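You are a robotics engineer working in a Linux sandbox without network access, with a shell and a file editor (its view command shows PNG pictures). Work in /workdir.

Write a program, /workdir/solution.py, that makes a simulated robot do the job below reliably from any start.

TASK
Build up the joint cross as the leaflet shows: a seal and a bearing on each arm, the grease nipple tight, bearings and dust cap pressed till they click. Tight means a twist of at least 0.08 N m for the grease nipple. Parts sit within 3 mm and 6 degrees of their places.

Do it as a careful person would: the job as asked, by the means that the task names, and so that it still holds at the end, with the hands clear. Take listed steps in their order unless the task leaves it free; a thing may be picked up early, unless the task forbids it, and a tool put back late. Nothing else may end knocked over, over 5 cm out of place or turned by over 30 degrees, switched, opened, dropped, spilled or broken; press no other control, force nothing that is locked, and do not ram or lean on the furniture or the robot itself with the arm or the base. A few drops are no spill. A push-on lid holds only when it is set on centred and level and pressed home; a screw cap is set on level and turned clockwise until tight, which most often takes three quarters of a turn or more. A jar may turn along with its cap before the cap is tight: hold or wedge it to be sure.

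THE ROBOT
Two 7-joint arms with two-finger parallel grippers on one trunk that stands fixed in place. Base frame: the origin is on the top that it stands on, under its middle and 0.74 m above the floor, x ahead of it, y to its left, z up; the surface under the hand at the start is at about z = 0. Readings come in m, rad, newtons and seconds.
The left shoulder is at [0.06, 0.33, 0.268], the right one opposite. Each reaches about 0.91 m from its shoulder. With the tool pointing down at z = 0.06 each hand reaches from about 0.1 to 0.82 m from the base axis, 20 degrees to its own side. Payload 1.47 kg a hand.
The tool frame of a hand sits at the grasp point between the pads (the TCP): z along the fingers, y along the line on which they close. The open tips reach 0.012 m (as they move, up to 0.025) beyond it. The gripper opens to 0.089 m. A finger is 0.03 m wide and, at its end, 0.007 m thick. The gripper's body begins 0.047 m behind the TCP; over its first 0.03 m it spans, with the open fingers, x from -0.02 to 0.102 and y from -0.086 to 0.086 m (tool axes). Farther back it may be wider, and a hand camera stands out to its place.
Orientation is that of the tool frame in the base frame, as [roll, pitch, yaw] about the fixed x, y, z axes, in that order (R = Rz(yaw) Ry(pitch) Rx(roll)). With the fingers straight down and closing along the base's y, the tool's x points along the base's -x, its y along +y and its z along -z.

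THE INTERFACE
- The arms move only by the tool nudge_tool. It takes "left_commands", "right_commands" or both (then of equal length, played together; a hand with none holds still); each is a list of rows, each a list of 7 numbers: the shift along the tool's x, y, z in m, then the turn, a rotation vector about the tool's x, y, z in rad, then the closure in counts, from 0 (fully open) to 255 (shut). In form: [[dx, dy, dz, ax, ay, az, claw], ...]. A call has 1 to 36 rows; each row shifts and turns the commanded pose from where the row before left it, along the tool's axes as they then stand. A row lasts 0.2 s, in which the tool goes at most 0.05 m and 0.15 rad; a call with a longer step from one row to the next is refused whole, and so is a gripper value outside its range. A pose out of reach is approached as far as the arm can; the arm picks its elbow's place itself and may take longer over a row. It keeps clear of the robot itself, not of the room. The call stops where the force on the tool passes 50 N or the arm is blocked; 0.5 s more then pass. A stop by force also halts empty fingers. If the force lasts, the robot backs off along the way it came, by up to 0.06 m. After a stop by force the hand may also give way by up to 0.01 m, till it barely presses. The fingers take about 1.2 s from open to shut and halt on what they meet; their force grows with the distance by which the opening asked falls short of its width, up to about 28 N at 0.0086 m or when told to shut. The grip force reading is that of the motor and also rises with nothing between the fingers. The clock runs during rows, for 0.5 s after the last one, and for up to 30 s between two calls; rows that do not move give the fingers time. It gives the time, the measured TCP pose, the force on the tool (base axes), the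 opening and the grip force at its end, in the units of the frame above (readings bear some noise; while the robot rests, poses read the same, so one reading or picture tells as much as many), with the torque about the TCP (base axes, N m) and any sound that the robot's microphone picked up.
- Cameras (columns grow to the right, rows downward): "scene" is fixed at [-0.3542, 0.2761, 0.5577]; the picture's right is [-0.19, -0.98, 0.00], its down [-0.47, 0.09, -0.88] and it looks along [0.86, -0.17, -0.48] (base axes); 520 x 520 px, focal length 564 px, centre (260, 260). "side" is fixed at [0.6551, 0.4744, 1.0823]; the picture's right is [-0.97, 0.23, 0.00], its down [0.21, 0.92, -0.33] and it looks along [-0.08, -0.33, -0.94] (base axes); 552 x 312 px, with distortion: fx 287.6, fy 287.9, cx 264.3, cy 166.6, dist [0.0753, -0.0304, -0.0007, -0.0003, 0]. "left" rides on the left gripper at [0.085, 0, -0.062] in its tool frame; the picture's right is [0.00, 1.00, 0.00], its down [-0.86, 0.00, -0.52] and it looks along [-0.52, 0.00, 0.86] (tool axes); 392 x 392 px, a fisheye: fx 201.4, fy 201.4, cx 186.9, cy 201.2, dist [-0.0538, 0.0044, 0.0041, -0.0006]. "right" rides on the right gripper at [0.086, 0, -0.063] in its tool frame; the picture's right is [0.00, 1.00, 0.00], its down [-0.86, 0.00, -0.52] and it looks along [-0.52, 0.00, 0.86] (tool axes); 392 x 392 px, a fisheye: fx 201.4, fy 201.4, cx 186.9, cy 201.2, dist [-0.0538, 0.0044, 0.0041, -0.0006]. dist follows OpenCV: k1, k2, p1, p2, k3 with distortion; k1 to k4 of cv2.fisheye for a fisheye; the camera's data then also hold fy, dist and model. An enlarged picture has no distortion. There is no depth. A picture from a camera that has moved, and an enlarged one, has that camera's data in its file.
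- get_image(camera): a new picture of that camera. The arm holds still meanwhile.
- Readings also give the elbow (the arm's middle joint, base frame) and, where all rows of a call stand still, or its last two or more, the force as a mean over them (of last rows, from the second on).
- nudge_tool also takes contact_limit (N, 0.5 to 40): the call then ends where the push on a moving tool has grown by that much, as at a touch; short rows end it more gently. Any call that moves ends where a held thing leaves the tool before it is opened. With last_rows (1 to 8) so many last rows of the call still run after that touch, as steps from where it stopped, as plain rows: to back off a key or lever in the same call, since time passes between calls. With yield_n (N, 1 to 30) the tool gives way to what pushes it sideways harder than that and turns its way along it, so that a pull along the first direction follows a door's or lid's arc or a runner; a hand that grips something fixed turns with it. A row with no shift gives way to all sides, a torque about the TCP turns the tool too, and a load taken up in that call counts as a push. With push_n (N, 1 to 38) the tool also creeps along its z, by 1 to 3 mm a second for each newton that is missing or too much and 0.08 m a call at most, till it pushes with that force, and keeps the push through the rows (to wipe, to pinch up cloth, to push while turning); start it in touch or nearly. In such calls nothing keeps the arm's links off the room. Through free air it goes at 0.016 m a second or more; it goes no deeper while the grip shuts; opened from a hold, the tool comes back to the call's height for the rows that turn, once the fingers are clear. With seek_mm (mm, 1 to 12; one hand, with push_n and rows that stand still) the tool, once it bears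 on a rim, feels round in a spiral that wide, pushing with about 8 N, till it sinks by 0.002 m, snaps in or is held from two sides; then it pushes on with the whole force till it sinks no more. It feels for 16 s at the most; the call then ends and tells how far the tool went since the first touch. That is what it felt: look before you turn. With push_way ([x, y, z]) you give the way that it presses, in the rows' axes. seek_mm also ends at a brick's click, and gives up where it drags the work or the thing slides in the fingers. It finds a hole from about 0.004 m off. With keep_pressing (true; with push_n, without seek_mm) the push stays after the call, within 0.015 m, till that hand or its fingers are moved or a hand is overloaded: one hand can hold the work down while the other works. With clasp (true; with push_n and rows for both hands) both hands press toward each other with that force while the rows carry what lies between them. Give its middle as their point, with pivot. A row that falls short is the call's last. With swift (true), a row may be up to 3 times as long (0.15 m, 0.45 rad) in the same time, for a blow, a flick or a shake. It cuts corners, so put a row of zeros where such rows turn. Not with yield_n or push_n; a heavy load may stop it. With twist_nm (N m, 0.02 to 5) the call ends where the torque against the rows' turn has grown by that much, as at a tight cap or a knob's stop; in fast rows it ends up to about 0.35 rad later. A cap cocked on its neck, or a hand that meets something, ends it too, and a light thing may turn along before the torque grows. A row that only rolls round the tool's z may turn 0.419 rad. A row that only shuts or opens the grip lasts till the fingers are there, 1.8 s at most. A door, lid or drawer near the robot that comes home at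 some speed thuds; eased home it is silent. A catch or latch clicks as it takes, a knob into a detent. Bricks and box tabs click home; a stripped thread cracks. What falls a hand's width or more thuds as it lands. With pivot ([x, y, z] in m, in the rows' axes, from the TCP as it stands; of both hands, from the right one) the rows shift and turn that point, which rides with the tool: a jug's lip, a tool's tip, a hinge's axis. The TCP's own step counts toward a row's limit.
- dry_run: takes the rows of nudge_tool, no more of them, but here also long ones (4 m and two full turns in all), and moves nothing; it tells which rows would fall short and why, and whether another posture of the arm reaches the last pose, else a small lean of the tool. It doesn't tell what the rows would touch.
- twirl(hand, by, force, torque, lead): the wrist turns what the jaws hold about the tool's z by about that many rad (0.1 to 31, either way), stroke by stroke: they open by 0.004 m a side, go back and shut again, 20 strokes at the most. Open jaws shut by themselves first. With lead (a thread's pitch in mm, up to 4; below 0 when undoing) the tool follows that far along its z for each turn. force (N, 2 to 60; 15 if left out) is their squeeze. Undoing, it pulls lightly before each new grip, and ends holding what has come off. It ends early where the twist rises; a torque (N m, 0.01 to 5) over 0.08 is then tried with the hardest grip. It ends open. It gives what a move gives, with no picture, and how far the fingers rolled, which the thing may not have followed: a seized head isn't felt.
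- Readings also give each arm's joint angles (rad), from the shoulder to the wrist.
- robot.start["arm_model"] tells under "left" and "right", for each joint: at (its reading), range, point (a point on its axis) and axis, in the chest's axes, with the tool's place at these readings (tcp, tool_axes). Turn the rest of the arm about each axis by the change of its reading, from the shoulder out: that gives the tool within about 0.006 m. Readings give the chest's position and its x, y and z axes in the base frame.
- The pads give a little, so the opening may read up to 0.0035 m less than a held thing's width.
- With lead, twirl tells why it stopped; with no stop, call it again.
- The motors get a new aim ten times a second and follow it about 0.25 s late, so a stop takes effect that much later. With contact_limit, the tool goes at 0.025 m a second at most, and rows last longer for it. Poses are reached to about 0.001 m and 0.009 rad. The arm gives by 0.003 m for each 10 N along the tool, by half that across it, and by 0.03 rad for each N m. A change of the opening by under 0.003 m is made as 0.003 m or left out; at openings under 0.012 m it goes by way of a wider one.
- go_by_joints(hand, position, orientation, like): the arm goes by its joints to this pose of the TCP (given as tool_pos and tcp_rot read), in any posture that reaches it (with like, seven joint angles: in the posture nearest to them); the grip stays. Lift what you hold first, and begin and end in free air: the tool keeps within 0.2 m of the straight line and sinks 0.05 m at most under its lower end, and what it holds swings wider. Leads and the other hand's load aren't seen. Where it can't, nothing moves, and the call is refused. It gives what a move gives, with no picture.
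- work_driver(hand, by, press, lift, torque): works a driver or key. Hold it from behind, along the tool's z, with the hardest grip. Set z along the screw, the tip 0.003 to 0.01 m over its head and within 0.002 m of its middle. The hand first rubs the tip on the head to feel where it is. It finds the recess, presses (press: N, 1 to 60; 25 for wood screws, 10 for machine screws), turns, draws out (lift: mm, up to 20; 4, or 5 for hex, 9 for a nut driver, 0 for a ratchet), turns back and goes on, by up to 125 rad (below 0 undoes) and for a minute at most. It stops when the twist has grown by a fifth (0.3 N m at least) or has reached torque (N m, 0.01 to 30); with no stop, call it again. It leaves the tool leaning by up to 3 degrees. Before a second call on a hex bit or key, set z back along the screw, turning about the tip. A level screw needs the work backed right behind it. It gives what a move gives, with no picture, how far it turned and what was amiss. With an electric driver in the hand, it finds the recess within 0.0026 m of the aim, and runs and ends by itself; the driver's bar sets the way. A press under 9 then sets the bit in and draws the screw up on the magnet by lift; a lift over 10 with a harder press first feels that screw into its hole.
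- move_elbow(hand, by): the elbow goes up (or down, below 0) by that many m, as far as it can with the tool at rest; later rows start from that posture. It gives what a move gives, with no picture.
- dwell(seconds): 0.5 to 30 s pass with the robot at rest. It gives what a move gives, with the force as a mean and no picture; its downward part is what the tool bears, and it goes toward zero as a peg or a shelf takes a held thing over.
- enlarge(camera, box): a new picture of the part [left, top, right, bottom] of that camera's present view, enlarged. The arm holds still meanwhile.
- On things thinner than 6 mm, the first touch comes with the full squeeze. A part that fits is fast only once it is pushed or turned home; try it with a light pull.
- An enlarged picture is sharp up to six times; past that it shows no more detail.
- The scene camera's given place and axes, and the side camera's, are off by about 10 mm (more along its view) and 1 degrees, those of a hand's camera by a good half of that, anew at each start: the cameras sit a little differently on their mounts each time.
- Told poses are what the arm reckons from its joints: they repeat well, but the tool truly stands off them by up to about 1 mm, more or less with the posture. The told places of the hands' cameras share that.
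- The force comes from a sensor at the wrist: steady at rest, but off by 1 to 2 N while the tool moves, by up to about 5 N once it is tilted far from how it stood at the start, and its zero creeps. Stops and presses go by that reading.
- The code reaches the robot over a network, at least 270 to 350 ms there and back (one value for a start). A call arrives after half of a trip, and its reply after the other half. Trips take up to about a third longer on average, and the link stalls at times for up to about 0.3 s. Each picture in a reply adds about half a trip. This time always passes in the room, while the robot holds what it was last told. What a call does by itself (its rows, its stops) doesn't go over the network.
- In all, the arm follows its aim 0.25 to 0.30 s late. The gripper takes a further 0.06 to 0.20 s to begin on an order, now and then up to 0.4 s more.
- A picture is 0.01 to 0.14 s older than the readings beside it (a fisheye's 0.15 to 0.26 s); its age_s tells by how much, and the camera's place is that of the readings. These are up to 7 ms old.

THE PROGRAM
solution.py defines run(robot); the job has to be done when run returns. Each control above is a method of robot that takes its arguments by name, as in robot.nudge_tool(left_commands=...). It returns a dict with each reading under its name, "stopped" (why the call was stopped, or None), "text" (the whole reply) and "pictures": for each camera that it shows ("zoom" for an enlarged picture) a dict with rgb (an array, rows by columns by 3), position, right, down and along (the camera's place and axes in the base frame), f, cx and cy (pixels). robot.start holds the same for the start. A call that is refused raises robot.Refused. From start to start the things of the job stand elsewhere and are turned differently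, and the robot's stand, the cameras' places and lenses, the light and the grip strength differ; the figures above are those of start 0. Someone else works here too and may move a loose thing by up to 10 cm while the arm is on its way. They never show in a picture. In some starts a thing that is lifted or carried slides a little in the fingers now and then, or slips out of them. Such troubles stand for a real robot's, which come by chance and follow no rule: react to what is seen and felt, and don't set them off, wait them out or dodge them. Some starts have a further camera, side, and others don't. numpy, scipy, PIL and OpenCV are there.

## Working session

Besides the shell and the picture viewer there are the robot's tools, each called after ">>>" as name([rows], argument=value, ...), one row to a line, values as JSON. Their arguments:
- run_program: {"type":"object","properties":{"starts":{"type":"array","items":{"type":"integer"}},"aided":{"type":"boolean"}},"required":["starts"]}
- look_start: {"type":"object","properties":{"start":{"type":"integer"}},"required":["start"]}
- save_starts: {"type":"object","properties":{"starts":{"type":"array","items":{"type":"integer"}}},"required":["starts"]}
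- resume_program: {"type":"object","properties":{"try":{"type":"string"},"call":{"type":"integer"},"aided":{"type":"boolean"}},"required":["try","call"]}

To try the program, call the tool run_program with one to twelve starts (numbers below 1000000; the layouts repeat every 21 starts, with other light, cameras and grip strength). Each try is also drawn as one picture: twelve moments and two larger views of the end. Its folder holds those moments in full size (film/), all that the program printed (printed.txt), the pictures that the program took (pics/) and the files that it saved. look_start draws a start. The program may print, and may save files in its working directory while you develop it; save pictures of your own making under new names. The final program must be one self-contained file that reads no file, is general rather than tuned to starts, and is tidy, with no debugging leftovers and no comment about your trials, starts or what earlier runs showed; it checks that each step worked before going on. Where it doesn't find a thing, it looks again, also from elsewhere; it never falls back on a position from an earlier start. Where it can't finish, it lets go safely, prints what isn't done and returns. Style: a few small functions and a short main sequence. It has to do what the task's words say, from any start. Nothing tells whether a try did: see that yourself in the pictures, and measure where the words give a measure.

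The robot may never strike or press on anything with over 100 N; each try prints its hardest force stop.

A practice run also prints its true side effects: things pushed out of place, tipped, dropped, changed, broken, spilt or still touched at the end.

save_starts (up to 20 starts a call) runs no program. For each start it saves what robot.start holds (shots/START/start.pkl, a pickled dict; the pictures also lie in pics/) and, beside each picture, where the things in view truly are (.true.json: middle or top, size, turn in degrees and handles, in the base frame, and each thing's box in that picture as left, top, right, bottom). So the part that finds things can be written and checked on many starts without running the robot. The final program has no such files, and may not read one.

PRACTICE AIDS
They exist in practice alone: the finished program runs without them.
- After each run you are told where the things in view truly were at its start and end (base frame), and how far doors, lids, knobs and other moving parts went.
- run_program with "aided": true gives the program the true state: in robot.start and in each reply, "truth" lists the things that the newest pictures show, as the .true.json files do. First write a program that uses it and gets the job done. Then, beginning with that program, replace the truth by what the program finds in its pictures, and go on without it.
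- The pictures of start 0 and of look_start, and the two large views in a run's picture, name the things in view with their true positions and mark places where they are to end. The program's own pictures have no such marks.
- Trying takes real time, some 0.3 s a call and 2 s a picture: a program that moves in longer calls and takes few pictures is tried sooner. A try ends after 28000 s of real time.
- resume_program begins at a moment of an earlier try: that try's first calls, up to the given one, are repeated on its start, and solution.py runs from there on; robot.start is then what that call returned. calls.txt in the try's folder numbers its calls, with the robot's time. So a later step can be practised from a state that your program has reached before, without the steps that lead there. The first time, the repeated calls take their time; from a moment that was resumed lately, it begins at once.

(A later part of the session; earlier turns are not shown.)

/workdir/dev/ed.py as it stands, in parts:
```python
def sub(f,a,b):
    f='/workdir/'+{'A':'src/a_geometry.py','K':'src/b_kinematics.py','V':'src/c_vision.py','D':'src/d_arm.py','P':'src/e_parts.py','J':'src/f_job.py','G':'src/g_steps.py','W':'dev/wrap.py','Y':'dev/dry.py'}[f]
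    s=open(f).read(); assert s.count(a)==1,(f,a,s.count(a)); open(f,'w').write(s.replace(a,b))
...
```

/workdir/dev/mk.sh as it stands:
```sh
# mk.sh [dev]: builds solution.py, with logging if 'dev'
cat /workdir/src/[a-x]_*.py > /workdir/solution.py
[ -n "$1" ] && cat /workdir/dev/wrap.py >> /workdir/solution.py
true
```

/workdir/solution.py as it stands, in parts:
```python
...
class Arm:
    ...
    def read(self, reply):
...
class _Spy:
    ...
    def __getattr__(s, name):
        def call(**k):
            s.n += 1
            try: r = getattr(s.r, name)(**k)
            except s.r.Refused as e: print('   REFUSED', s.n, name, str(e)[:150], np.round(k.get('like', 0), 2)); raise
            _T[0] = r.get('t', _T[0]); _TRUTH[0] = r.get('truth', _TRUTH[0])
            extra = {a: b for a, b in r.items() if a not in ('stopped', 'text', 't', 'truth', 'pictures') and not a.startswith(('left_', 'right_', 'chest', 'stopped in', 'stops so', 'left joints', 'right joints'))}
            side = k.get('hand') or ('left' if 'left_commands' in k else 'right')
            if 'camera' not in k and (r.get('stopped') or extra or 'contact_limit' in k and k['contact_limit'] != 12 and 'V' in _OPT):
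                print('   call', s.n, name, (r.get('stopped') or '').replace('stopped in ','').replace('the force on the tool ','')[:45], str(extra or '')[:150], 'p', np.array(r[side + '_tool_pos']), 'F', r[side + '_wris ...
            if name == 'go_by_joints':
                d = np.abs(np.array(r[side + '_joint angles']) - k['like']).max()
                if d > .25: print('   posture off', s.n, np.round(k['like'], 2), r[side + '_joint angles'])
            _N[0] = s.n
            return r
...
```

```bash
cd /workdir && cat src/e_parts.py src/f_job.py
```

```text
# ---------------------------------------------------------------- the things of the job

def rod(radius, low, high, **how):
    return Turned([(0, low), (radius, low), (radius, high), (0, high)], **how)


def block(length, width, low, high, **how):
    return rod(.5 ** .5, low, high, facets=4, scale=(length, width, 1), **how)


def loop(radius, z, n=16):
    return np.array([radius * heading(2 * np.pi * k / n) + z * Z for k in range(n)])


def border(x, y, z, gap):
    return chain((x, y, z), (-x, y, z), (-x, -y, z), (x, -y, z), (x, y, z), gap=gap)[1:]


def holds(down, closing, width, *ways_in):
    """Tool poses on a part, with the camera either way round.

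    A way in gives the lean from `down`, and how far down and aside the pads' lower corner then is.
    """
    square, poses = frame(0, down, np.cross(closing, down)), []
    for lean, depth, aside in ways_in:
        T = square @ pose([aside, 0, depth], lean * Y) @ pose([-.015 if lean < 0 else .015, 0, -tip_reach(width)])
        poses += spins(T, 180)
    return poses


def bulk(kind):
    return (norm(kind.balls[:, :3], axis=1) + kind.balls[:, 3]).max()


def either_way(*ways_in):
    return [(sign * lean, depth, sign * aside) for lean, depth, aside in ways_in for sign in ((1, -1) if lean else (1,))]


# A hold: tool poses on the part, the degrees between like ones round its axis, the openings on the way
# in, on the part and to let go, and whether the part can be fitted from it or only moved.
Hold = namedtuple('Hold', 'tools step opening width release fitting')
# How a part goes on: its seats on the cross, how far short of one it is let go, how far it has gone on
# by then, and the tool poses, opening and force with which empty fingers drive it home.
Joint = namedtuple('Joint', 'seats short depth tools opening force')
# A kind of thing: colour marks, ways to rest on the bench (the handiest first), edges, and its bulk as solids and as balls.
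Kind = namedtuple('Kind', 'name marks rests model solids balls holds joint', defaults=((), None))

AXIS_Z, TOP_Z = .078, .1123
TRUNNIONS = [frame(AXIS_Z * Z, -heading(np.pi / 4 + k * np.pi / 2), Z) for k in range(4)]
BOARD = pose([0, -.098, 0], 1.04 * X) @ pose(.15 * Y)
SLOTS = {name: [frame([x, y, z], -Y, Z) for x in (-.05, .05)] for name, y, z in (('seal', -.04, .037), ('bearing', .035, .0378))}
BEARING_PROFILE = [(0, -.0133), (.0298, -.0133), (.0298, -.003), (.0298, .0133), (.0251, .0133), (0, .0133)]
PEG = frame([.024, 0, .0335], -Z, X)

BENCH_MARKS = np.vstack([marks(BENCH, weight, border(.7 + out, .42 + out, 0, .1))
                         for out, weight in ((-.1, .3), (-.04, .3), (-.012, .4), (.015, -.4), (.045, -.3), (.1, -.3))])
WALLS = [solid(pose([0, .94, .5]), 1.5, .5, 1.5), solid(pose([-1.21, 0, .5]), .5, 1.5, 1.5)]

LEAFLET = Kind(
    'leaflet', np.vstack([marks(colour, weight, carry(BOARD, points)) for colour, weight, points in (
        (PALE, .5, border(.198, .138, 0, .04)), (PALE, -.3, border(.228, .168, 0, .04)), (BENCH, -.5, border(.15, .09, 0, .05)),
        (DARK, .3, np.vstack([loop(.015, 0, 6) + [.127, -.087, 0], loop(.008, 0, 3) + [-.022, -.065, 0]])),
        (GREEN, .3, np.vstack([grid([-.05, -.025, 0], -.116, 0), grid([-.17, -.15, -.13], .022, 0)])))]),
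    [np.eye(4), pose(.08 * Z, -1.69 * X) @ pose(-.1325 * Z)], [],
    [solid(BOARD, .215, .155, .008), solid(np.eye(4), .215, .1, .006)],
    moved(BOARD, np.c_[grid(np.linspace(-.19, .19, 9), np.linspace(-.13, .13, 7), 0), np.full(63, .032)]))
CROSS = Kind(
    'cross', np.vstack([marks(GREEN, 1, border(.066, .066, .0095, .015)), marks(GREEN, -.7, border(.088, .088, .005, .02)),
                        marks(DARK, .3, loop(.018, .1, 8)), marks(PALE, .15, [carry(T, -.062 * Z[None]) for T in TRUNNIONS])]),
    [np.eye(4)],
    [Turned([(0, -.0754), (.0186, -.0754), (.0207, -.0733), (.0207, -.046), (.0263, -.046), (.0263, -.005), (0, -.005)], at=T)
     for T in TRUNNIONS]
    + [block(.15, .15, 0, .0095), rod(.0052, .105, TOP_Z, facets=20), rod(.025, .01, .05, edges=False),
       Turned([(.041 * np.sin(a), AXIS_Z - .0335 * np.cos(a)) for a in np.linspace(0, np.pi, 12)], edges=False)],
    [solid(np.eye(4), .075, .075, .0105), solid(pose(.02 * Z), .032, .03), solid(pose(AXIS_Z * Z), .0343), solid(pose(AXIS_Z * Z), .034, .022)]
    + [solid(T, radius, half) for T in TRUNNIONS[:2] for radius, half in ((.0207, .0754), (.0263, .046))],
    np.array([[0, 0, AXIS_Z, .042]] + [[*carry(T, -.06 * Z[None])[0], .034] for T in TRUNNIONS]))
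CRADLE = Kind(
    'cradle', np.vstack([marks(RED, .5, [carry(T, loop(.0255, 0, 12)) for T in SLOTS['seal']]),
                         marks(RED, -.3, [carry(T, loop(.0255, 0, 6)) for T in SLOTS['bearing']]),
                         marks(PALE, .8, border(.089, .059, .008, .02)), marks(PALE, -.6, border(.105, .075, .002, .02))]),
    [np.eye(4)], [block(.19, .13, 0, .008)],
    [solid(np.eye(4), .095, .065, .008)] + [solid(pose([*T[:2, 3], 0]), .026, .018, .015) for T in SLOTS['seal'] + SLOTS['bearing']],
    np.zeros((0, 4)))
HOLDER = Kind(
    'holder', np.vstack([marks(BLUE, 1, border(.038, .014, .026, .012)), marks(BLUE, -.3, border(.06, .035, .013, .02)),
                         marks(BENCH, .15, border(.06, .035, .013, .02)), marks(YELLOW, .3, carry(PEG, loop(.003, -.004, 4)))]),
    [np.eye(4)], [block(.09, .04, 0, .026)], [solid(np.eye(4), .045, .02, .026)], np.zeros((0, 4)))
SEAL = Kind(
    'seal', np.vstack([marks(RED, 1.1, loop(.0255, 0)), marks(RED, -.4, loop(.036, 0)), marks(RED, -.3, loop(.012, 0, 6))]),
    [frame(.005 * Z, Z, X), frame(.029 * Z, X, Z)], [Turned([(.0224, -.005), (.0288, -.005), (.0288, .005), (.0224, .005)])],
    [solid(np.eye(4), .0288, .005)], np.c_[loop(.024, 0), np.full(16, .007)],
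    [Hold(holds(-X, Z, .01, (0, -.0221, -.015)), 15, .03, .01, .0177, True),
     Hold([pose(.0256 * Y) @ T for T in holds(-Z, Y, .0064, *either_way((.78, .003, 0), (.3, .003, -.004)))], 15, .02, .0064, .016, False)],
    Joint([T @ pose(-.051 * Z) for T in TRUNNIONS], .0155, .0139, holds(-X, Y, .0447, (0, .0054, -.035)), .0447, 8))
BEARING = Kind(
    'bearing', np.vstack([marks(BENCH, -1, np.vstack([loop(.026, .01), loop(.026, -.01)])), marks(PALE, .5, loop(.027, 0)),
                          marks(BENCH, .5, np.vstack([loop(.04, .02), loop(.04, -.02)])), marks(RED, -.5, loop(.026, 0, 8))]),
    [frame(.0133 * Z, -Z, X), frame(.0133 * Z, Z, X), frame(.0298 * Z, X, Z)], [Turned(BEARING_PROFILE)],
    [solid(np.eye(4), .03, .0135)], np.c_[np.vstack([loop(.018, 0, 10), [0, 0, 0]]), np.full(11, .016)],
    [Hold(holds(-X, Y, .06, *either_way((0, .007, -.015), (.4, .012, -.008), (.8, .012, 0), (1.15, .014, .003)))
          + [T for down in (Z, -Z) for T in holds(down, Y, .06, (.78, .009, -.002), (.4, .009, -.009))], 15, .076, .06, .072, True),
     Hold(holds(-X, Z, .027, (0, -.005, -.015)), 15, .047, .0267, .045, False)],
    Joint([T @ pose(-.07 * Z) for T in TRUNNIONS], 0, .0187, holds(-X, Y, 0, (0, .006, -.0433)), 0, 32))
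NIPPLE = Kind(
    'grease nipple', np.vstack([marks(YELLOW, .7, grid(0, 0, np.linspace(-.008, .01, 5))), marks(BENCH, -.5, grid(0, 0, np.linspace(-.011, .011, 6))),
                                marks(YELLOW, -.5, grid(0, [-.016, .016], [-.012, 0, .012])), marks(BENCH, .4, grid(0, [-.015, .015], [-.012, 0, .012]))]),
    [frame(.0085 * Z, X, Z)],
    [rod(.0098, -.0051, .0051, facets=6), Turned([(0, .002), (.00475, .002), (.00475, .0123), (.0037, .0133), (0, .0133)], 24),
     Turned([(0, -.0156), (.0018, -.0156), (.0033, -.0138), (.0031, -.012), (.0021, -.0102), (.0024, -.0085), (.004, -.006), (0, -.004)],
            24, smooth=True)],
    [solid(np.eye(4), .0098, .0051), solid(pose(-.001 * Z), .0048, .0145)], np.array([[0, 0, z, .011] for z in (-.006, .004)]),
    [Hold(holds(-X, Y, .0197, (.1, .0068, -.0258))[1:], 60, .03, .0197, .03, True),
     Hold(holds(-X, Y, .0197, *either_way(*[(lean, .0066, .018 * lean - .015) for lean in (0, .2, .4, .6, .8)])), 60, .03, .0197, .03, False),
     Hold([pose(turn=rock * Y) @ T for rock in (0, .09, -.09) for T in holds(-X, Z, .0293, (0, .005, -.005), (0, .005, -.025), *either_way(
         (.1, .0055, -.005), (.1, .0055, -.015), (.1, .0075, -.025), *[(lean, .006, .018 * lean - .014) for lean in (0, .25, .4, .55, .7)]))],
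         60, .04, .0293, .04, False)],
    Joint([frame(.1175 * Z, -Z, X)], .004, .0042, holds(Z, Y, .018, (0, -.001, -.015))[:1], .03, 5))
CAP = Kind(
    'dust cap', np.vstack([marks(YELLOW, 1, loop(.003, 0, 6)), marks(YELLOW, -.7, loop(.016, 0, 8))]),
    [frame(.0075 * Z, -Z, X), frame(.007 * Z, X, Z), frame(.0075 * Z, Z, X)], [Turned([(0, -.0075), (.0055, -.0075), (.007, -.0055), (.007, .0075), (0, .0075)], 24)],
    [solid(np.eye(4), .007, .0075)], np.array([[0, 0, 0, .011]]),
    [Hold(holds(Z, Y, .0136, (0, .0045, -.015), (.4, .0055, -.007), (.75, .0055, -.001), (1.05, .0055, .001))
          + holds(-X, Y, .0136, *either_way((.78, .0052, 0))) + holds(-Z, Y, .0136, (.78, .0055, 0)), 15, .03, .0136, .026, True)],
    Joint([frame(.1312 * Z, -Z, X)], 0, .0094, holds(Z, Y, 0, (0, -.0075, -.015))[:1], 0, 22))


# ---------------------------------------------------------------- the room, and finding things in it

class Thing:
    """A thing where it was last seen (None while held or lost). It may ride on a stand or be in a seat.

    `last` is the place where it was lost, and `balked` lists the arms that found no way to it.
    """

    def __init__(self, kind, place=None, stand=None):
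        self.kind, self.pose, self.stand, self.last = kind, place, stand, None
        self.seat, self.fast, self.done, self.failures, self.balked = None, False, False, 0, []

    def lose(self, place):
        self.pose, self.stand, self.seat, self.fast, self.last = None, None, None, False, place[:3, 3] * [1, 1, 0]


class Job:
    """The robot with what is known of the bench and the things on it. One arm works at a time."""

    def __init__(self, robot):
        self.robot, self.arms = robot, [Arm(robot, side) for side in MIRROR]
        self.arm = self.bench = self.cross = None
        self.things, self.random = [], np.random.default_rng(0)

    def of_kind(self, kind):
        return [thing for thing in self.things if thing.kind is kind]

    def other(self, arm):
        return self.arms[arm is self.arms[0]]

    def clutter(self, *but):
        return [item for thing in self.things if thing.pose is not None and thing not in but
                for item in placed(thing.pose, thing.kind.solids)]

    def solids(self, arm, *but, parked=False):
        """All that an arm has to keep off."""
        other = self.other(arm)
        return (MAST + placed(self.bench, WALLS) + self.clutter(*but)
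                + [solid(pose(ball[:3]), ball[3] + .015) for ball in other.balls(other.parking if parked else None) if ball[3] > .015])

    def places(self, step, margin=.02):
        return carry(self.bench, grid(np.arange(margin - .7, .7 - margin, step), np.arange(margin - .42, .42 - margin, step), 0))

    def view(self, picture, arm=None):
        view = View(picture, arm)
        view.hide(np.vstack([each.balls() for each in self.arms] + [chain((0, 0, .04, .055), (-.015, 0, .1, .03), (-.3, 0, .95, .03), gap=.03)]))
        return view

    def look(self, camera):
        arm = next((arm for arm in self.arms if arm.side == camera), None)
        return self.view(self.robot.get_image(camera=camera)['pictures'][camera], arm)

    def singling_out(self, thing, views):
        """The views with the other known things covered."""
        cover = [moved(each.pose, each.kind.balls) for each in self.things if each.pose is not None and thing not in (each, each.stand)]
        return [view.without(np.vstack(cover + [np.zeros((0, 4))])) for view in views]

    def spot(self, thing, views, places, step, rests=None):
        """Where the colours of a thing show best: pose and likeness."""
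        kind, views = thing.kind, self.singling_out(thing, views)
        places = places[distance(self.clutter(thing, *(each for each in self.things if each.kind is not kind)), places) > .02]
        return max((search(views, kind.marks, places, step, 23, rest) for rest in rests or kind.rests), key=lambda item: item[1])

    def track(self, thing, views):
        """Follows a thing, with all that rides on it, as far as it may have been moved. Tells whether it shows."""
        old, kind = thing.pose, thing.kind
        new, score = self.spot(thing, views, disc(old[:3, 3], .125, .012 if len(kind.marks) > 60 else .007), .01,
                               [shifted(old, old[:3, 3] * [-1, -1, 0])])
        if score < .45:
            return False
        if score > likeness(self.singling_out(thing, views), kind.marks, old) + .2:
            alike = headings(new, 360 if kind is HOLDER else 10 if kind.holds and abs(old[2, 2]) > .5 else 180)
            self.shift(thing, min(alike, key=lambda T: gap_between(T, old)))
        if kind is CRADLE or kind is HOLDER:
            self.shift(thing, fit(kind.model, thing.pose, views, [.004, .004, 0, 0, 0, .06], self.clutter(thing),
                                  spans=(.008, .006, .004, .003, .002, .0015))[0])
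        return True

    def shift(self, thing, new):
        change = new @ inv(thing.pose)
        for each in self.things:
            if each is thing or each.stand is thing:
                each.pose = change @ each.pose

    # ------------------------------------------------------------ getting about

    def travel(self, arm, q):
        """Takes an arm to a posture through free air. Tells whether a way was found."""
        nodes = route(arm.side, arm.q, q, arm.hand(), self.solids(arm))
        try:
            for node in [] if nodes is None else nodes[1:]:
                arm.swing(node)
        except self.robot.Refused:
            return False
        return nodes is not None

    def go(self, arm, paths, width=None, but=(), costs=0):
        """Takes an arm to the start of the easiest of these paths, and gives that path's index."""
        index, q, cost = ways(arm.side, paths, hand_balls(arm.width if width is None else width), self.solids(arm, *but))
        cost = cost + (costs + np.zeros(len(paths)))[index] + .08 * norm(q - arm.q, axis=1)
        for _ in range(min(len(cost), 5)):
            best = np.argmin(cost)
            if self.travel(arm, q[best]):
                return index[best]
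            cost = cost + 2 * np.exp(-norm(q - q[best], axis=1))
        raise Trouble(f'the {arm.side} arm finds no way')

    def watch(self, arm, place, far, leans=(0, .3, -.3, .6, -.6, .9, -.9), shun=()):
        """Points a hand camera at a place from that far off, if it can from other sides than those to shun."""
        paths, costs = [], []
        for lean, yaw in product(leans, np.arange(0, 6.2, .52)):
            T = frame((0, 0, 0), -Z, heading(yaw)) @ pose(turn=lean * Y)
            camera = T @ arm.mount
            paths.append([shifted(T, place - far * camera[:3, 2] - camera[:3, 3])])
            costs.append(abs(lean - leans[0]) + sum(np.exp(2 * (heading(yaw) @ old[:3, 0] - 1)) for old in shun))
        self.go(arm, paths, costs=np.array(costs))
        arm.rest()

    def choose_parking(self, arm):
        """A posture well clear of the room, the work and the other arm."""
        q = self.random.uniform([-2.9, -1.2, -.3, .7, -.3, .5, 0], [2.9, .3, .3, 2.7, .3, 1.9, 0], (800, 7)) + arm.q * [0, 0, 0, 0, 0, 0, 1]
        gap = np.minimum(clearance(arm.side, q, arm.hand(), self.solids(arm)).min(1), .04)
        busy = [solid(pose(thing.pose[:3, 3] * [1, 1, 0]), .1, .55) for thing in self.things if thing.kind is not LEAFLET and thing.pose is not None]
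        busy.append(solid(pose(carry(MIRROR[self.other(arm).side], SHOULDER[None])[0]), .25))
        middles = arm_balls(arm.side, q, arm.hand()[-6:])[0]
        room = distance(busy, middles, .4).mean(1) + .1 * np.minimum(middles[:, -6:, 2].min(1), .35)
        return q[np.argsort(.012 * norm(q - arm.q, axis=1) - room - 10 * gap)]

    def engage(self, arm):
        """Sets an arm to work, with the other one out of its way."""
        if arm is not self.arm:
            other = self.other(arm)
            if not any(self.travel(other, q) for q in [other.parking, *self.choose_parking(other)[:30:6]]):
                raise Trouble(f'the {other.side} arm cannot make way')
            other.parking, self.arm = other.q, arm
        if not arm.calibrated:
            self.calibrate(arm)

    # ------------------------------------------------------------ measuring

    def cross_model(self):
        """The edges of the cross with its bearings, and the bulk of the other things."""
        firm = [part for part in self.of_kind(BEARING) if part.done]
        return (CROSS.model + [Turned(BEARING_PROFILE, at=BEARING.joint.seats[part.seat]) for part in firm], self.clutter(self.cross, *firm))

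    def calibrate(self, arm):
        """Measures the cross and the hand camera's true place together, from several sides."""
        views, (model, blockers), first = [], self.cross_model(), not self.other(arm).calibrated
        if first:
            self.watch(arm, self.cross.pose[:3, 3], .38)
            if not self.track(self.cross, [self.look(arm.side)]):
                self.seek(self.cross)
        for far, lean in ((.32, 0), (.2, .1), (.28, .6), (.2, -.1), (.24, .35)) * 2:
            cross, arm.mount = self.cross.pose, MOUNT
            self.watch(arm, cross[:3, 3] + .06 * Z, far, (lean, lean + .25, lean - .25), [view.tool for view in views])
            views.append(arm.close_up(cross[:3, 3] + .06 * Z, .125))
            if len(views) < 5:
                continue
            for seen, spans in (([view.tinted(GREEN) for view in views], (.025, .02, .015, .01, .007, .005)),
                                (views, (.005, .004, .003, .002, .0012, .0007, .0005, .0005))):
                cross, change, found = fit(model, cross, seen, [.01, .01, .001, 0, 0, .05], blockers,
                                           mount_slack=[.006, .006, .01, .015, .015, .015], spans=spans)
                arm.mount = arm.mount @ change
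            if found > .55:
                if first:
                    self.cross.pose = shifted(cross, -cross[2, 3] * Z)
                arm.bias, arm.calibrated = (self.cross.pose - cross)[:3, 3], True
                arm.pose, arm.aim = shifted(arm.pose, arm.bias), shifted(arm.aim, arm.bias)
                return
        raise Trouble('the cross cannot be measured')

    def survey(self):
        """Finds the bench with its walls, the leaflet, the cross and the cradles in the first pictures."""
        arms = {arm.side: arm for arm in self.arms}
        views = [self.view(picture, arms.get(camera)) for camera, picture in self.robot.start['pictures'].items()]
        span = np.arange(-.6, .61, .1)
        self.bench = search(views, BENCH_MARKS, grid(span, span, 0), .1, 35)[0]
        leaflet, self.cross = Thing(LEAFLET), Thing(CROSS)
        self.things += [leaflet, self.cross, Thing(CRADLE), Thing(CRADLE)]
        leaflet.pose = self.spot(leaflet, views, self.places(.05, .1), .05)[0]
        # The wall is on the long side where the leaflet stands, and no camera is behind it.
        across = carry(inv(self.bench), np.array([leaflet.pose[:3, 3]] + [view.camera()[:3, 3] for view in views]))[:, 1]
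        if across[0] - (across[1:] - across[1:].clip(-.5, .5)).sum() < 0:
            self.bench = self.bench @ pose(turn=np.pi * Z)
        self.cross.pose = self.spot(self.cross, views, self.places(.03, .08), .03)[0]
        for cradle in self.of_kind(CRADLE):
            place, score = self.spot(cradle, views, self.places(.03, .08), .03)
            cradle.pose = place if score > .55 else None
        for arm in self.arms:
            arm.parking = self.choose_parking(arm)[0]

    def seek(self, thing):
        """Looks for a thing all over the bench, from one place after another, till a close look bears it out."""
        step = .03 if thing.kind is CRADLE or thing.kind is CROSS else .008
        near = self.cross.pose[:3, 3] if thing.last is None else thing.last
        places, spots, before = self.places(step), self.places(.26, .16), []
        for spot in [near, near, near, *spots[np.argsort(norm(spots - near, axis=1))]]:
            try:
                self.watch(self.arm, spot, .42, shun=before[-2:])
            except Trouble:
                continue
            before.append(self.arm.pose)
            view = self.look(self.arm.side)
            place, score = self.spot(thing, [view], places[np.isfinite(view.project(places)[1])], step)
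            if score > .6:
                thing.pose = place
                if not thing.kind.holds or self.inspect(thing):
                    return
                places = places[norm(places[:, :2] - place[:2, 3], axis=1) > .03]
        raise Trouble(f'the {thing.kind.name} is nowhere to be seen')

    def follow_stands(self, part, views):
        for stand in self.of_kind(CRADLE) + self.of_kind(HOLDER):
            if norm((stand.pose - part.pose)[:3, 3]) < .14:
                self.track(stand, views)

    def inspect(self, part):
        """Goes to see how a loose part lies. Tells whether it is there; else it counts as lost."""
        kind, place = part.kind, part.pose[:3, 3]
        for arm in (self.arm, self.other(self.arm)):
            try:
                self.engage(arm)
                self.watch(arm, place, .2, shun=[arm.pose])
                break
            except Trouble:
                pass
        wide = [self.look(self.arm.side)]
        self.follow_stands(part, wide)
        spots = [self.spot(part, wide, disc(place, .03, .006), .006, [rest]) for rest in kind.rests]
        view = self.arm.close_up(max(spots, key=lambda spot: spot[1])[0][:3, 3], bulk(kind) + .02)
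        guesses = [T for spot, _ in spots for T in headings(spot, 30 if abs(spot[2, 2]) < .5 else 180)]
        place, found = best_fit(kind.model, guesses, [view], [.004, .004, .004, .1, .1, .2], self.clutter(part))
        if found < .5:
            part.lose(part.pose)
            return False
        rest = min(kind.rests, key=lambda rest: abs(rest[2, 2] - place[2, 2]))
        alone = distance(self.clutter(part), place[:3, 3]) > bulk(kind) + .01
        if alone or (abs(place[2, 3] - rest[2, 3]) < .004 and abs(place[2, 2] - rest[2, 2]) < .09):
            ray, axis = place[:3, 3] - view.camera()[:3, 3], place[:3, 2]
            place = pose(place[:3, 3] + ray * (rest[2, 3] - place[2, 3]) / ray[2] - rest[:3, 3], np.arctan2(axis[1], axis[0]) * Z) @ rest
        part.pose, part.stand = place, None
        return True

    def sight(self, arm, part):
        """Measures where a loose part now is, from where the hand is. It counts as lost if it doesn't show."""
        wide, old = [self.look(arm.side)], part.pose
        self.follow_stands(part, wide)
        if not part.stand:
            self.track(part, wide)
        guesses = [part.pose] if part.stand else [old] + headings(part.pose, 360 if abs(old[2, 2]) > .5 else 30 if part.kind is NIPPLE else 90)
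        view = arm.close_up(part.pose[:3, 3], bulk(part.kind) + .016)
        place, found = best_fit(part.kind.model, guesses, [view], [.003, .003, 0, 0, 0, .04 if part.stand else .2], self.clutter(part))
        part.pose = frame(place[:3, 3], place[:3, 2], old[:3, 0])
        if found < .42:
            part.lose(old)
```

```bash
cd /workdir && cat src/g_steps.py; cat dev/ed.py dev/msg.sh dev/show.sh
```

```text
# ---------------------------------------------------------------- choosing how to handle a part

def pick_path(T):
    return [T @ pose(-.08 * Z), T @ pose(-.04 * Z), T, shifted(T, .07 * Z)]


def place_path(T, run_up):
    return [shifted(T, .06 * Z - run_up), shifted(T, -run_up), T, T @ pose(-.06 * Z)]


def tilt(T):
    return np.arccos(np.clip(-T[2, 2], -1, 1))


# A place to bring a part to: the seat's index or the stand, the pose, the last stretch of the way, the drawback.
Goal = namedtuple('Goal', 'site pose run_up cost')


def free_seats(job, kind):
    """The seats that a part of this kind can go to."""
    taken, joint = [part.seat for part in job.of_kind(kind)], kind.joint
    seats = [(k, job.cross.pose @ seat @ pose(-joint.short * Z)) for k, seat in enumerate(joint.seats) if k not in taken]
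    return [Goal(k, T, (joint.depth + .013) * T[:3, 2], 0) for k, T in seats]


def free_rests(job, part, arm):
    """Handy places to set a part down: empty slots, and roomy places on the bench."""
    kind, shoulder = part.kind, carry(MIRROR[arm.side], SHOULDER[None] * [1, 1, 0])
    others = job.clutter(part, *job.of_kind(CRADLE))
    slots = [(cradle, cradle.pose @ slot) for cradle in job.of_kind(CRADLE) for slot in SLOTS.get(kind.name, ())]
    goals = [Goal(cradle, T, -.03 * Z, 6 * max(norm(T[:3, 3] - shoulder) - .6, 0)) for cradle, T in slots if distance(others, T[:3, 3]) > .025]
    places = job.places(.04, .1)
    room = distance(job.solids(arm, part, parked=True), places + .02 * Z, .14) - .3 * np.abs(norm(places - shoulder, axis=1) - .48)
    for place, (k, rest) in product(places[np.argsort(-room)[:12:6]], enumerate(kind.rests)):
        goals += [Goal(None, T, -.03 * Z, k + 3 * bool(slots)) for T in headings(shifted(rest, place), 45 if abs(rest[2, 2]) < .5 else 360)]
    return goals


def deliveries(goals, held, step):
    """Tool paths that bring a part, held in this way, to one of the goals: paths, goals and costs."""
    found = [(place_path(T @ inv(held), goal.run_up), goal) for goal in goals for T in spins(goal.pose, step) if tilt(T @ inv(held)) < 1.6]
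    return [path for path, _ in found], [goal for _, goal in found], np.array([goal.cost + .7 * tilt(path[2]) for path, goal in found])


def delivery_cost(arm, hold, tool, goals, solids, most):
    """The cost of the easiest delivery from a hold, looked for among the cheap goals first."""
    paths, _, costs = deliveries(goals, inv(tool), max(hold.step, 30))
    least = np.inf
    for batch in np.array_split(np.argsort(costs), len(costs) // 40 + 1):
        if len(batch) and costs[batch[0]] + .3 < min(least, most):
            index, _, cost = ways(arm.side, [paths[k] for k in batch], hand_balls(hold.release), solids)
            least = min([least, *(cost + costs[batch][index])])
    return least


def plan(job, part, to_fit):
    """The best way to take a part: arm, hold, tool pose on the part, and whether it can then be fitted. Or None."""
    best, least = None, np.inf
    choices = [(1.5 * (arm is not job.arm) + 2.5 * (not direct) + 3 * part.balked.count(arm) + part.failures * job.random.uniform(0, 1),
                arm, hold, direct) for arm in job.arms for hold in part.kind.holds for direct in {False, to_fit and hold.fitting}]
    for extra, arm, hold, direct in sorted(choices, key=lambda choice: choice[0]):
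        if extra > least:
            break
        solids, picks = job.solids(arm, part, parked=True), []
        for tool in hold.tools:
            tools = [T @ tool for T in spins(np.eye(4), hold.step) if tilt(part.pose @ T @ tool) < 1.25]
            if tools:
                index, _, cost = ways(arm.side, [pick_path(part.pose @ T) for T in tools], hand_balls(hold.opening), solids)
                cost = cost + [.7 * tilt(part.pose @ tools[k]) for k in index] + part.failures * job.random.uniform(0, .5, len(cost))
                picks += [(extra + cost.min(), tools[index[cost.argmin()]])] if len(cost) else []
        goals = free_seats(job, part.kind) if direct else free_rests(job, part, arm)
        for cost, tool in sorted(picks, key=lambda pick: pick[0]):
            cost += delivery_cost(arm, hold, tool, goals, solids, least - cost)
            if cost < least:
                best, least = (arm, hold, tool, direct), cost
    return best


# ---------------------------------------------------------------- handling a part

def take(arm, part, hold, tool):
    """Grips a part that has just been measured, and lifts it."""
    above, _, there, lifted = pick_path(part.pose @ tool)
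    arm.settle(above)
    if not arm.slide(there, step=.005, rest=2, contact_limit=10):
        raise Trouble(f'the fingers met something on their way to the {part.kind.name}')
    arm.grip(0)
    arm.part, arm.hold, arm.held = part, hold, inv(tool)
    if not arm.holding():
        arm.part = None
        arm.grip(hold.opening)
        raise Trouble(f'the fingers missed the {part.kind.name}')
    part.pose = part.stand = None
    arm.slide(lifted, step=.008)


def pick_up(job, part, to_fit):
    """Goes to a part, measures it and takes it up. Tells whether it can be fitted from that hold."""
    for _ in range(5):
        if part.pose is None:
            job.seek(part)
        choice, expected = plan(job, part, to_fit), part.pose
        if choice is None:
            if job.inspect(part) and norm((expected - part.pose)[:3, 3]) < .002:
                raise Trouble(f'no hand can get at the {part.kind.name}')
            continue
        arm, hold, tool, direct = choice
        job.engage(arm)
        arm.grip(hold.opening)
        try:
            job.go(arm, [pick_path(expected @ tool)], but=[part])
        except Trouble:
            part.balked.append(arm)
            raise
        arm.rest()
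        job.sight(arm, part)
        if part.pose is not None and gap_between(expected, part.pose) < .04 and len(
                ways(arm.side, [pick_path(part.pose @ tool)], hand_balls(hold.opening), job.solids(arm, part))[0]):
            take(arm, part, hold, tool)
            return direct
    raise Trouble(f'the {part.kind.name} could not be taken up')


def fetch(job, part):
    """Takes up a part so that it can be fitted. One that lies awkwardly is first moved to a handier place."""
    for _ in range(4):
        if pick_up(job, part, True):
            return
        set_down(job, job.arm)
    raise Trouble(f'the {part.kind.name} cannot be held for fitting')


def bring(job, arm, goals, step):
    """Carries the held part to the run-up of the easiest goal, and gives that goal."""
    paths, goals, costs = deliveries(goals, arm.held, step)
    if not paths or not arm.holding():
        raise Trouble(f'the {arm.part.kind.name} cannot be carried on')
    best = job.go(arm, paths, arm.hold.release, costs=costs)
    if not arm.slide(paths[best][1], step=.005, rest=3, contact_limit=12):
        raise Trouble(f'the {arm.part.kind.name} did not get to its place')
    return goals[best]


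def measure_held(job, arm, goal):
    """Measures how the part lies in the fingers, and gives the picture, which shows the way to the goal too."""
    kind, place = arm.part.kind, arm.pose @ arm.held
    view = arm.close_up(.7 * place[:3, 3] + .3 * goal[:3, 3], bulk(kind) + .025)
    slack = np.array([.003, .0005, .003, .015, .08, .015]) * min(bulk(kind) / .03, 1) ** np.array([1, 0, 1, 0, 0, 0])
    place, found = best_fit(kind.model, spins(place, 30)[:2 if kind is NIPPLE else 1], [view], slack, job.clutter(), arm.pose)
    if found < .45 or not arm.holding():
        raise Trouble(f'the {kind.name} is not in the fingers as it should be')
    arm.held = inv(arm.pose) @ place
    return view


def lined_up(arm, goal):
    """The tool pose that puts the held part on the goal, turned no more than that takes."""
    return frame(goal[:3, 3], goal[:3, 2], (arm.pose @ arm.held)[:3, 0]) @ inv(arm.held)


def let_go(arm):
    arm.part.pose, arm.part = arm.pose @ arm.held, None
    arm.grip(arm.hold.release)
    arm.slide(arm.aim @ pose(-.06 * Z), step=.008, rest=3)


def set_down(job, arm, blind=False):
    """Stands the held part in an empty slot or lays it on the bench; there only, if it can't be measured."""
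    part = arm.part
    stand, goal, run_up, _ = bring(job, arm, [goal for goal in free_rests(job, part, arm) if not (blind and goal.site)], arm.hold.step)
    if stand:
        slot = inv(stand.pose) @ goal
        job.track(stand, [job.look(arm.side)])
        goal = stand.pose @ slot
    if not blind:
        measure_held(job, arm, goal)
    there = lined_up(arm, goal)
    arm.settle(shifted(there, -run_up / 2))
    arm.slide(shifted(there, -.0005 * Z), step=.001, contact_limit=5)
    let_go(arm)
    part.pose, part.stand = goal, stand
    if blind:
        part.lose(goal)


def put_on(job, arm):
    """Puts the held part on a free seat of the cross, presses it on and lets go."""
    part, joint = arm.part, arm.part.kind.joint
    seat, goal, run_up, _ = bring(job, arm, free_seats(job, part.kind), 15)
    way, clicks = unit(run_up), arm.clicks
    for miss in (0, .0008, .0014, .002):
        view, (model, blockers) = measure_held(job, arm, goal), job.cross_model()
        cross, _, found = fit(model, job.cross.pose, [view], [.0006, .0006, .0003, 0, 0, 0],
                              blockers + placed(arm.pose @ arm.held, part.kind.solids), spans=(.0015, .001, .0007, .0005))
        # A seal that comes a little high stretches over its arm; one that comes low is stopped by the fingers.
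        aside = miss * unit(np.cross(way, job.random.normal(size=3))) + (part.kind is SEAL) * (.0007 + miss) * Z
        there = shifted(lined_up(arm, goal), aside + (found > .4) * (cross - job.cross.pose)[:3, 3])
        arm.settle(shifted(there, -(joint.depth + .003) * way))
        if arm.feel(shifted(there, -.3 * joint.depth * way), way, min(joint.force, 10)) < .2 * joint.depth and arm.holding():
            break
        arm.slide(shifted(there, -run_up), step=.005, rest=3)
    else:
        raise Trouble(f'the {part.kind.name} does not go on')
    if arm.clicks == clicks:
        arm.feel(shifted(there, .0025 * way), way, joint.force)
    arm.ease_off(way)
    part.seat, part.fast = seat, arm.clicks > clicks
    let_go(arm)


def reach_seat(job, part):
    """Brings empty fingers in front of a part that is on the cross. Gives the arm and the tool's last pose."""
    joint = part.kind.joint
    seat = job.cross.pose @ joint.seats[part.seat]
    run_up = (joint.short + .012) * seat[:3, 2]
    paths = [place_path(T @ tool, run_up) for tool in joint.tools for T in spins(seat, 15) if tilt(T @ tool) < 1.3]
    for arm in (job.arm, job.other(job.arm)):
        if len(ways(arm.side, paths, hand_balls(joint.opening), job.solids(arm, part, parked=True))[0]):
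            job.engage(arm)
            arm.grip(joint.opening)
            path = paths[job.go(arm, paths, but=[part], costs=np.array([tilt(path[2]) for path in paths]))]
            return arm, path
    raise Trouble(f'no hand can get at the {part.kind.name} on the cross')


def push_home(job, part):
    """Pushes a part on to its stop with empty fingers."""
    arm, (_, before, there, _) = reach_seat(job, part)
    way, clicks = unit((there - before)[:3, 3]), arm.clicks
    if not arm.slide(before, step=.005, contact_limit=10):
        raise Trouble(f'the fingers met something in front of the {part.kind.name}')
    arm.settle(before)
    arm.feel(shifted(there, .004 * way), way, part.kind.joint.force)
    part.fast |= arm.clicks > clicks or part.kind is SEAL
    arm.slide(shifted(there, -.008 * way), step=.004)
    arm.slide(arm.aim @ pose(-.06 * Z), step=.01, rest=3)


def screw_tight(job, part):
    """Turns the nipple in till the wrist feels the twist asked for."""
    arm, (_, before, there, _) = reach_seat(job, part)
    arm.rest()
    short_of_seat(job, part)
    arm.settle(before)
    if not arm.slide(there, step=.002, rest=2, contact_limit=8):
        raise Trouble('the fingers met something round the grease nipple')
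    for _ in range(4):
        arm.read(job.robot.twirl(hand=arm.side, by=16, force=20, torque=.12, lead=1))
        part.fast = 'twist' in (arm.stopped or '')
        if arm.stopped:
            break
    arm.aim = arm.pose
    arm.grip(part.kind.joint.opening)
    arm.slide(arm.aim @ pose(-.06 * Z), step=.01, rest=3)


def short_of_seat(job, part):
    """Measures how far a part on the cross still is from home. It counts as lost if it doesn't show there."""
    kind, seat = part.kind, job.cross.pose @ part.kind.joint.seats[part.seat]
    view = job.arm.close_up(seat[:3, 3], bulk(kind) + .02)
    guesses = [T @ pose(-short * Z) for short in {0, kind.joint.short} for T in spins(seat, 20)[:3 if kind is NIPPLE else 1]]
    place, found = best_fit(kind.model, guesses, [view], [.0005, .0005, .004, .01, .01, .1 * (kind is NIPPLE)], job.clutter(part), seat)
    if found < .35:
        part.lose(seat)
        raise Trouble(f'the {kind.name} is no longer on the cross')
    part.pose = place
    return (seat - place)[:3, 3] @ seat[:3, 2]


def mount(job, part):
    """Fits one part, or goes on with it, and checks that it is home."""
    again = part.seat is not None
    if not again:
        fetch(job, part)
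        put_on(job, job.arm)
    if again or not part.fast:
        (screw_tight if part.kind is NIPPLE else push_home)(job, part)
    if abs(short_of_seat(job, part)) > .002 or not part.fast:
        raise Trouble(f'the {part.kind.name} is not home')
    part.done = True


def recover(job):
    """Gets the working hand empty and into free air after a step that failed."""
    arm = job.arm
    for blind in (False, False, True, True, True):
        arm.rest()
        arm.aim = arm.pose
        if arm.part and not arm.holding():
            arm.part.lose(arm.pose)
            arm.part = None
        for back in (arm.pose @ pose(-.05 * Z), shifted(arm.pose, .05 * Z)):
            if len(ways(arm.side, [[back]], hand_balls(arm.width), job.solids(arm))[0]):
                arm.slide(back, step=.005, contact_limit=15)
                break
        try:
            return arm.part and set_down(job, arm, blind)
        except Trouble as trouble:
            print(trouble)
    raise Trouble('the hand cannot be cleared')


# ---------------------------------------------------------------- the job

def take_stock(job):
    """Finds the parts: the rings in their cradles, the cap on its holder and the nipple."""
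    middle = job.cross.pose[:3, 3]
    job.engage(min(job.arms, key=lambda arm: abs(norm(carry(MIRROR[arm.side], SHOULDER[None]) - middle) - .5)))
    for cradle in job.of_kind(CRADLE):
        if cradle.pose is None:
            job.seek(cradle)
        job.things += [Thing(kind, cradle.pose @ slot, cradle) for kind in (SEAL, BEARING) for slot in SLOTS[kind.name]]
    holder = Thing(HOLDER)
    job.seek(holder)
    job.things += [holder, Thing(CAP, holder.pose @ PEG, holder), Thing(NIPPLE)]


def clear_away(job, nipple):
    """Lays the nipple aside if the bearings would bar the way to it."""
    if nipple.pose is None:
        job.seek(nipple)
    if norm((nipple.pose - job.cross.pose)[:2, 3]) < .145:
        pick_up(job, nipple, False)
        set_down(job, job.arm)


def attempt(job, step, part):
    """Tries a step. If it fails, the hand is cleared and the failure is counted against the part."""
    try:
        step(job, part)
        return True
    except Trouble as trouble:
        print(trouble)
        part.failures += 1
        recover(job)
        return False


def mount_all(job, kind):
    """Fits all parts of a kind, the nearest first. A part that gives trouble is tried again after the others."""
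    def order(part):
        return part.failures, 0 if part.pose is None else norm((part.pose - job.cross.pose)[:2, 3])

    while left := [part for part in job.of_kind(kind) if not part.done]:
        part = min(left, key=order)
        if part.failures > 6:
            raise Trouble(f'the {kind.name} could not be fitted')
        attempt(job, mount, part)


def run(robot):
    job = Job(robot)
    try:
        job.survey()
        take_stock(job)
        any(attempt(job, clear_away, *job.of_kind(NIPPLE)) for _ in range(3))
        for kind in (SEAL, BEARING, NIPPLE, CAP):
            mount_all(job, kind)
    except (Trouble, robot.Refused) as trouble:
        print('Stopped:', trouble)
    if job.arm:
        job.travel(job.arm, job.arm.parking)
    for kind in (SEAL, BEARING, NIPPLE, CAP):
        missing = len(kind.joint.seats) - sum(part.done for part in job.of_kind(kind))
        if missing:
            print(f'Not done: {missing} x {kind.name}')
def sub(f,a,b):
    f='/workdir/'+{'A':'src/a_geometry.py','K':'src/b_kinematics.py','V':'src/c_vision.py','D':'src/d_arm.py','P':'src/e_parts.py','J':'src/f_job.py','G':'src/g_steps.py','W':'dev/wrap.py','Y':'dev/dry.py'}[f]
    s=open(f).read(); assert s.count(a)==1,(f,a,s.count(a)); open(f,'w').write(s.replace(a,b))
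def between(f,a,b,new):
    g='/workdir/'+{'A':'src/a_geometry.py','K':'src/b_kinematics.py','V':'src/c_vision.py','D':'src/d_arm.py','P':'src/e_parts.py','J':'src/f_job.py','G':'src/g_steps.py','W':'dev/wrap.py','Y':'dev/dry.py'}[f]
    s=open(g).read(); assert s.count(a)==1,(f,a,s.count(a)); i=s.index(a); j=s.index(b,i+len(a)) if b else len(s); open(g,'w').write(s[:i]+new+s[j:])
# messages of tries
for d in /workdir/runs/$1*; do echo "== $(basename $d): $(grep -v '^   \|^\[' $d/log.txt | uniq -c | sed 's/^ *//; s/^1 //; s/the //g' | tr '\n' ';' | cut -c1-${2:-420})"; done
# show.sh try [from-pattern]: condensed log
f=$(ls -d /workdir/runs/$1*)/log.txt
grep -v '^   call [0-9]* nudge_tool   p' $f | sed -e 's/stopped in //; s/(right hand)/R/; s/(left hand)/L/; s/  */ /g; s/0\./\./g' | cut -c1-${2:-170}
```

```bash
cd /workdir && python3 - <<'E'
exec(open('dev/ed.py').read())
sub('W',"'left joints', 'right joints'))","'left joints', 'right joints', 'head'))")
E
sh dev/mk.sh dev; python3 -c "import ast;ast.parse(open('solution.py').read())"
```

```text
(no output)
```

>>> run_program(starts=[21,23,26,32], aided=true)

```text
start 21: the program ran to its end; ended at 880 s after 430 calls; force stops 0; side effects: none; picture: runs/019_start21/film.png
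truly, at the start (base frame, m): red seal middle [0.627, -0.02, 0.037], turned -162.0 degrees; red seal middle [0.532, -0.051, 0.037], turned -162.0 degrees; red seal middle [0.879, 0.231, 0.037], turned -171.0 degrees; red seal middle [0.78, 0.215, 0.037], turned -171.0 degrees; needle bearing middle [0.65, -0.091, 0.038], turned -162.0 degrees; needle bearing middle [0.555, -0.122, 0.038], turned -162.0 degrees; needle bearing middle [0.891, 0.157, 0.038], turned -171.0 degrees; needle bearing middle [0.792, 0.141, 0.038], turned -171.0 degrees; grease nipple middle [0.139, 0.018, 0.009], turned 79.0 degrees; yellow dust cap middle [0.116, 0.051, 0.034], turned -95.0 degrees; leaflet middle [0.553, -0.318, 0.133], turned 179.0 degrees; nipple holder middle [0.14, 0.049, 0.017], turned 175.0 degrees
truly, at the end (base frame, m): red seal middle [0.406, 0.081, 0.078], turned -45.0 degrees; red seal middle [0.406, 0.009, 0.077], turned -135.0 degrees; red seal middle [0.334, 0.081, 0.077], turned 45.0 degrees; red seal middle [0.334, 0.009, 0.077], turned 135.0 degrees; needle bearing middle [0.32, 0.095, 0.078], turned 45.0 degrees; needle bearing middle [0.32, -0.005, 0.078], turned 135.0 degrees; needle bearing middle [0.42, 0.094, 0.078], turned -45.0 degrees; needle bearing middle [0.42, -0.005, 0.078], turned -135.0 degrees; grease nipple middle [0.37, 0.045, 0.119], turned -47.0 degrees; yellow dust cap middle [0.37, 0.045, 0.131], turned -60.0 degrees

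start 23: the program ran to its end; ended at 995 s after 498 calls; force stops 0; side effects: none; picture: runs/019_start23/film.png
truly, at the start (base frame, m): red seal middle [0.524, 0.118, 0.037], turned -159.0 degrees; red seal middle [0.431, 0.082, 0.037], turned -159.0 degrees; red seal middle [0.831, 0.034, 0.037], turned 162.0 degrees; red seal middle [0.736, 0.065, 0.037], turned 162.0 degrees; needle bearing middle [0.551, 0.048, 0.038], turned -159.0 degrees; needle bearing middle [0.458, 0.012, 0.038], turned -159.0 degrees; needle bearing middle [0.807, -0.038, 0.038], turned 162.0 degrees; needle bearing middle [0.713, -0.006, 0.038], turned 162.0 degrees; grease nipple middle [0.159, 0.067, 0.009], turned -41.0 degrees; yellow dust cap middle [0.058, 0.129, 0.034], turned -91.0 degrees; bearing cradle middle [0.492, 0.063, 0.008], turned -159.0 degrees; leaflet middle [0.65, -0.318, 0.133], turned -161.0 degrees; nipple holder middle [0.082, 0.128, 0.017], turned 179.0 degrees
truly, at the end (base frame, m): red seal middle [0.234, 0.081, 0.078], turned 45.0 degrees; red seal middle [0.306, 0.009, 0.078], turned -135.0 degrees; red seal middle [0.306, 0.081, 0.077], turned -45.0 degrees; red seal middle [0.234, 0.009, 0.077], turned 135.0 degrees; needle bearing middle [0.32, 0.095, 0.078], turned -45.0 degrees; needle bearing middle [0.32, -0.005, 0.078], turned -135.0 degrees; needle bearing middle [0.22, -0.005, 0.078], turned 135.0 degrees; needle bearing middle [0.22, 0.095, 0.078], turned 45.0 degrees; grease nipple middle [0.27, 0.045, 0.119], turned -86.0 degrees; yellow dust cap middle [0.27, 0.045, 0.131], turned -113.0 degrees

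start 26: the program ran to its end; ended at 1283 s after 628 calls; force stops 0; side effects: none; picture: runs/019_start26/film.png
truly, at the start (base frame, m): red seal middle [0.599, 0.169, 0.037], turned 142.0 degrees; red seal middle [0.521, 0.23, 0.037], turned 142.0 degrees; red seal middle [0.916, 0.191, 0.037], turned 151.0 degrees; red seal middle [0.828, 0.239, 0.037], turned 151.0 degrees; needle bearing middle [0.553, 0.11, 0.038], turned 142.0 degrees; needle bearing middle [0.474, 0.171, 0.038], turned 142.0 degrees; needle bearing middle [0.88, 0.125, 0.038], turned 151.0 degrees; needle bearing middle [0.792, 0.174, 0.038], turned 151.0 degrees; grease nipple middle [0.089, 0.039, 0.009], turned -64.0 degrees; yellow dust cap middle [0.19, 0.089, 0.034], turned -104.0 degrees; leaflet middle [0.501, -0.303, 0.133], turned -172.0 degrees; bearing cradle middle [0.535, 0.168, 0.008], turned 142.0 degrees; nipple holder middle [0.213, 0.083, 0.017], turned 166.0 degrees
truly, at the end (base frame, m): red seal middle [0.406, 0.081, 0.078], turned -45.0 degrees; red seal middle [0.334, 0.081, 0.078], turned 45.0 degrees; red seal middle [0.406, 0.009, 0.077], turned -135.0 degrees; red seal middle [0.334, 0.009, 0.077], turned 135.0 degrees; needle bearing middle [0.32, 0.095, 0.078], turned 45.0 degrees; needle bearing middle [0.32, -0.005, 0.078], turned 135.0 degrees; needle bearing middle [0.42, -0.005, 0.078], turned -135.0 degrees; needle bearing middle [0.42, 0.094, 0.078], turned -45.0 degrees; grease nipple middle [0.37, 0.045, 0.119], turned -72.0 degrees; yellow dust cap middle [0.37, 0.045, 0.131], turned -90.0 degrees

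start 32: the program ran to its end; ended at 871 s after 443 calls; force stops 0; side effects: none; picture: runs/019_start32/film.png
truly, at the start (base frame, m): red seal middle [0.424, -0.035, 0.037], turned -28.0 degrees; red seal middle [0.513, -0.081, 0.037], turned -28.0 degrees; red seal middle [0.171, -0.158, 0.037], turned 11.0 degrees; red seal middle [0.269, -0.139, 0.037], turned 11.0 degrees; needle bearing middle [0.459, 0.032, 0.038], turned -28.0 degrees; needle bearing middle [0.547, -0.015, 0.038], turned -28.0 degrees; needle bearing middle [0.157, -0.084, 0.038], turned 11.0 degrees; needle bearing middle [0.255, -0.065, 0.038], turned 11.0 degrees; grease nipple middle [0.559, -0.162, 0.009], turned 84.0 degrees; yellow dust cap middle [0.891, -0.239, 0.034], turned 104.0 degrees; leaflet middle [0.573, 0.312, 0.133], turned 4.0 degrees; bearing cradle middle [0.487, -0.023, 0.008], turned -28.0 degrees; bearing cradle middle [0.212, -0.109, 0.008], turned 11.0 degrees
truly, at the end (base frame, m): red seal middle [0.644, -0.131, 0.077], turned 135.0 degrees; red seal middle [0.644, -0.059, 0.078], turned 45.0 degrees; red seal middle [0.716, -0.059, 0.077], turned -45.0 degrees; red seal middle [0.716, -0.131, 0.077], turned -135.0 degrees; needle bearing middle [0.63, -0.045, 0.078], turned 45.0 degrees; needle bearing middle [0.73, -0.045, 0.078], turned -45.0 degrees; needle bearing middle [0.73, -0.144, 0.078], turned -135.0 degrees; needle bearing middle [0.63, -0.144, 0.078], turned 135.0 degrees; grease nipple middle [0.68, -0.095, 0.119], turned -164.0 degrees; yellow dust cap middle [0.68, -0.095, 0.131], turned 176.0 degrees
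```

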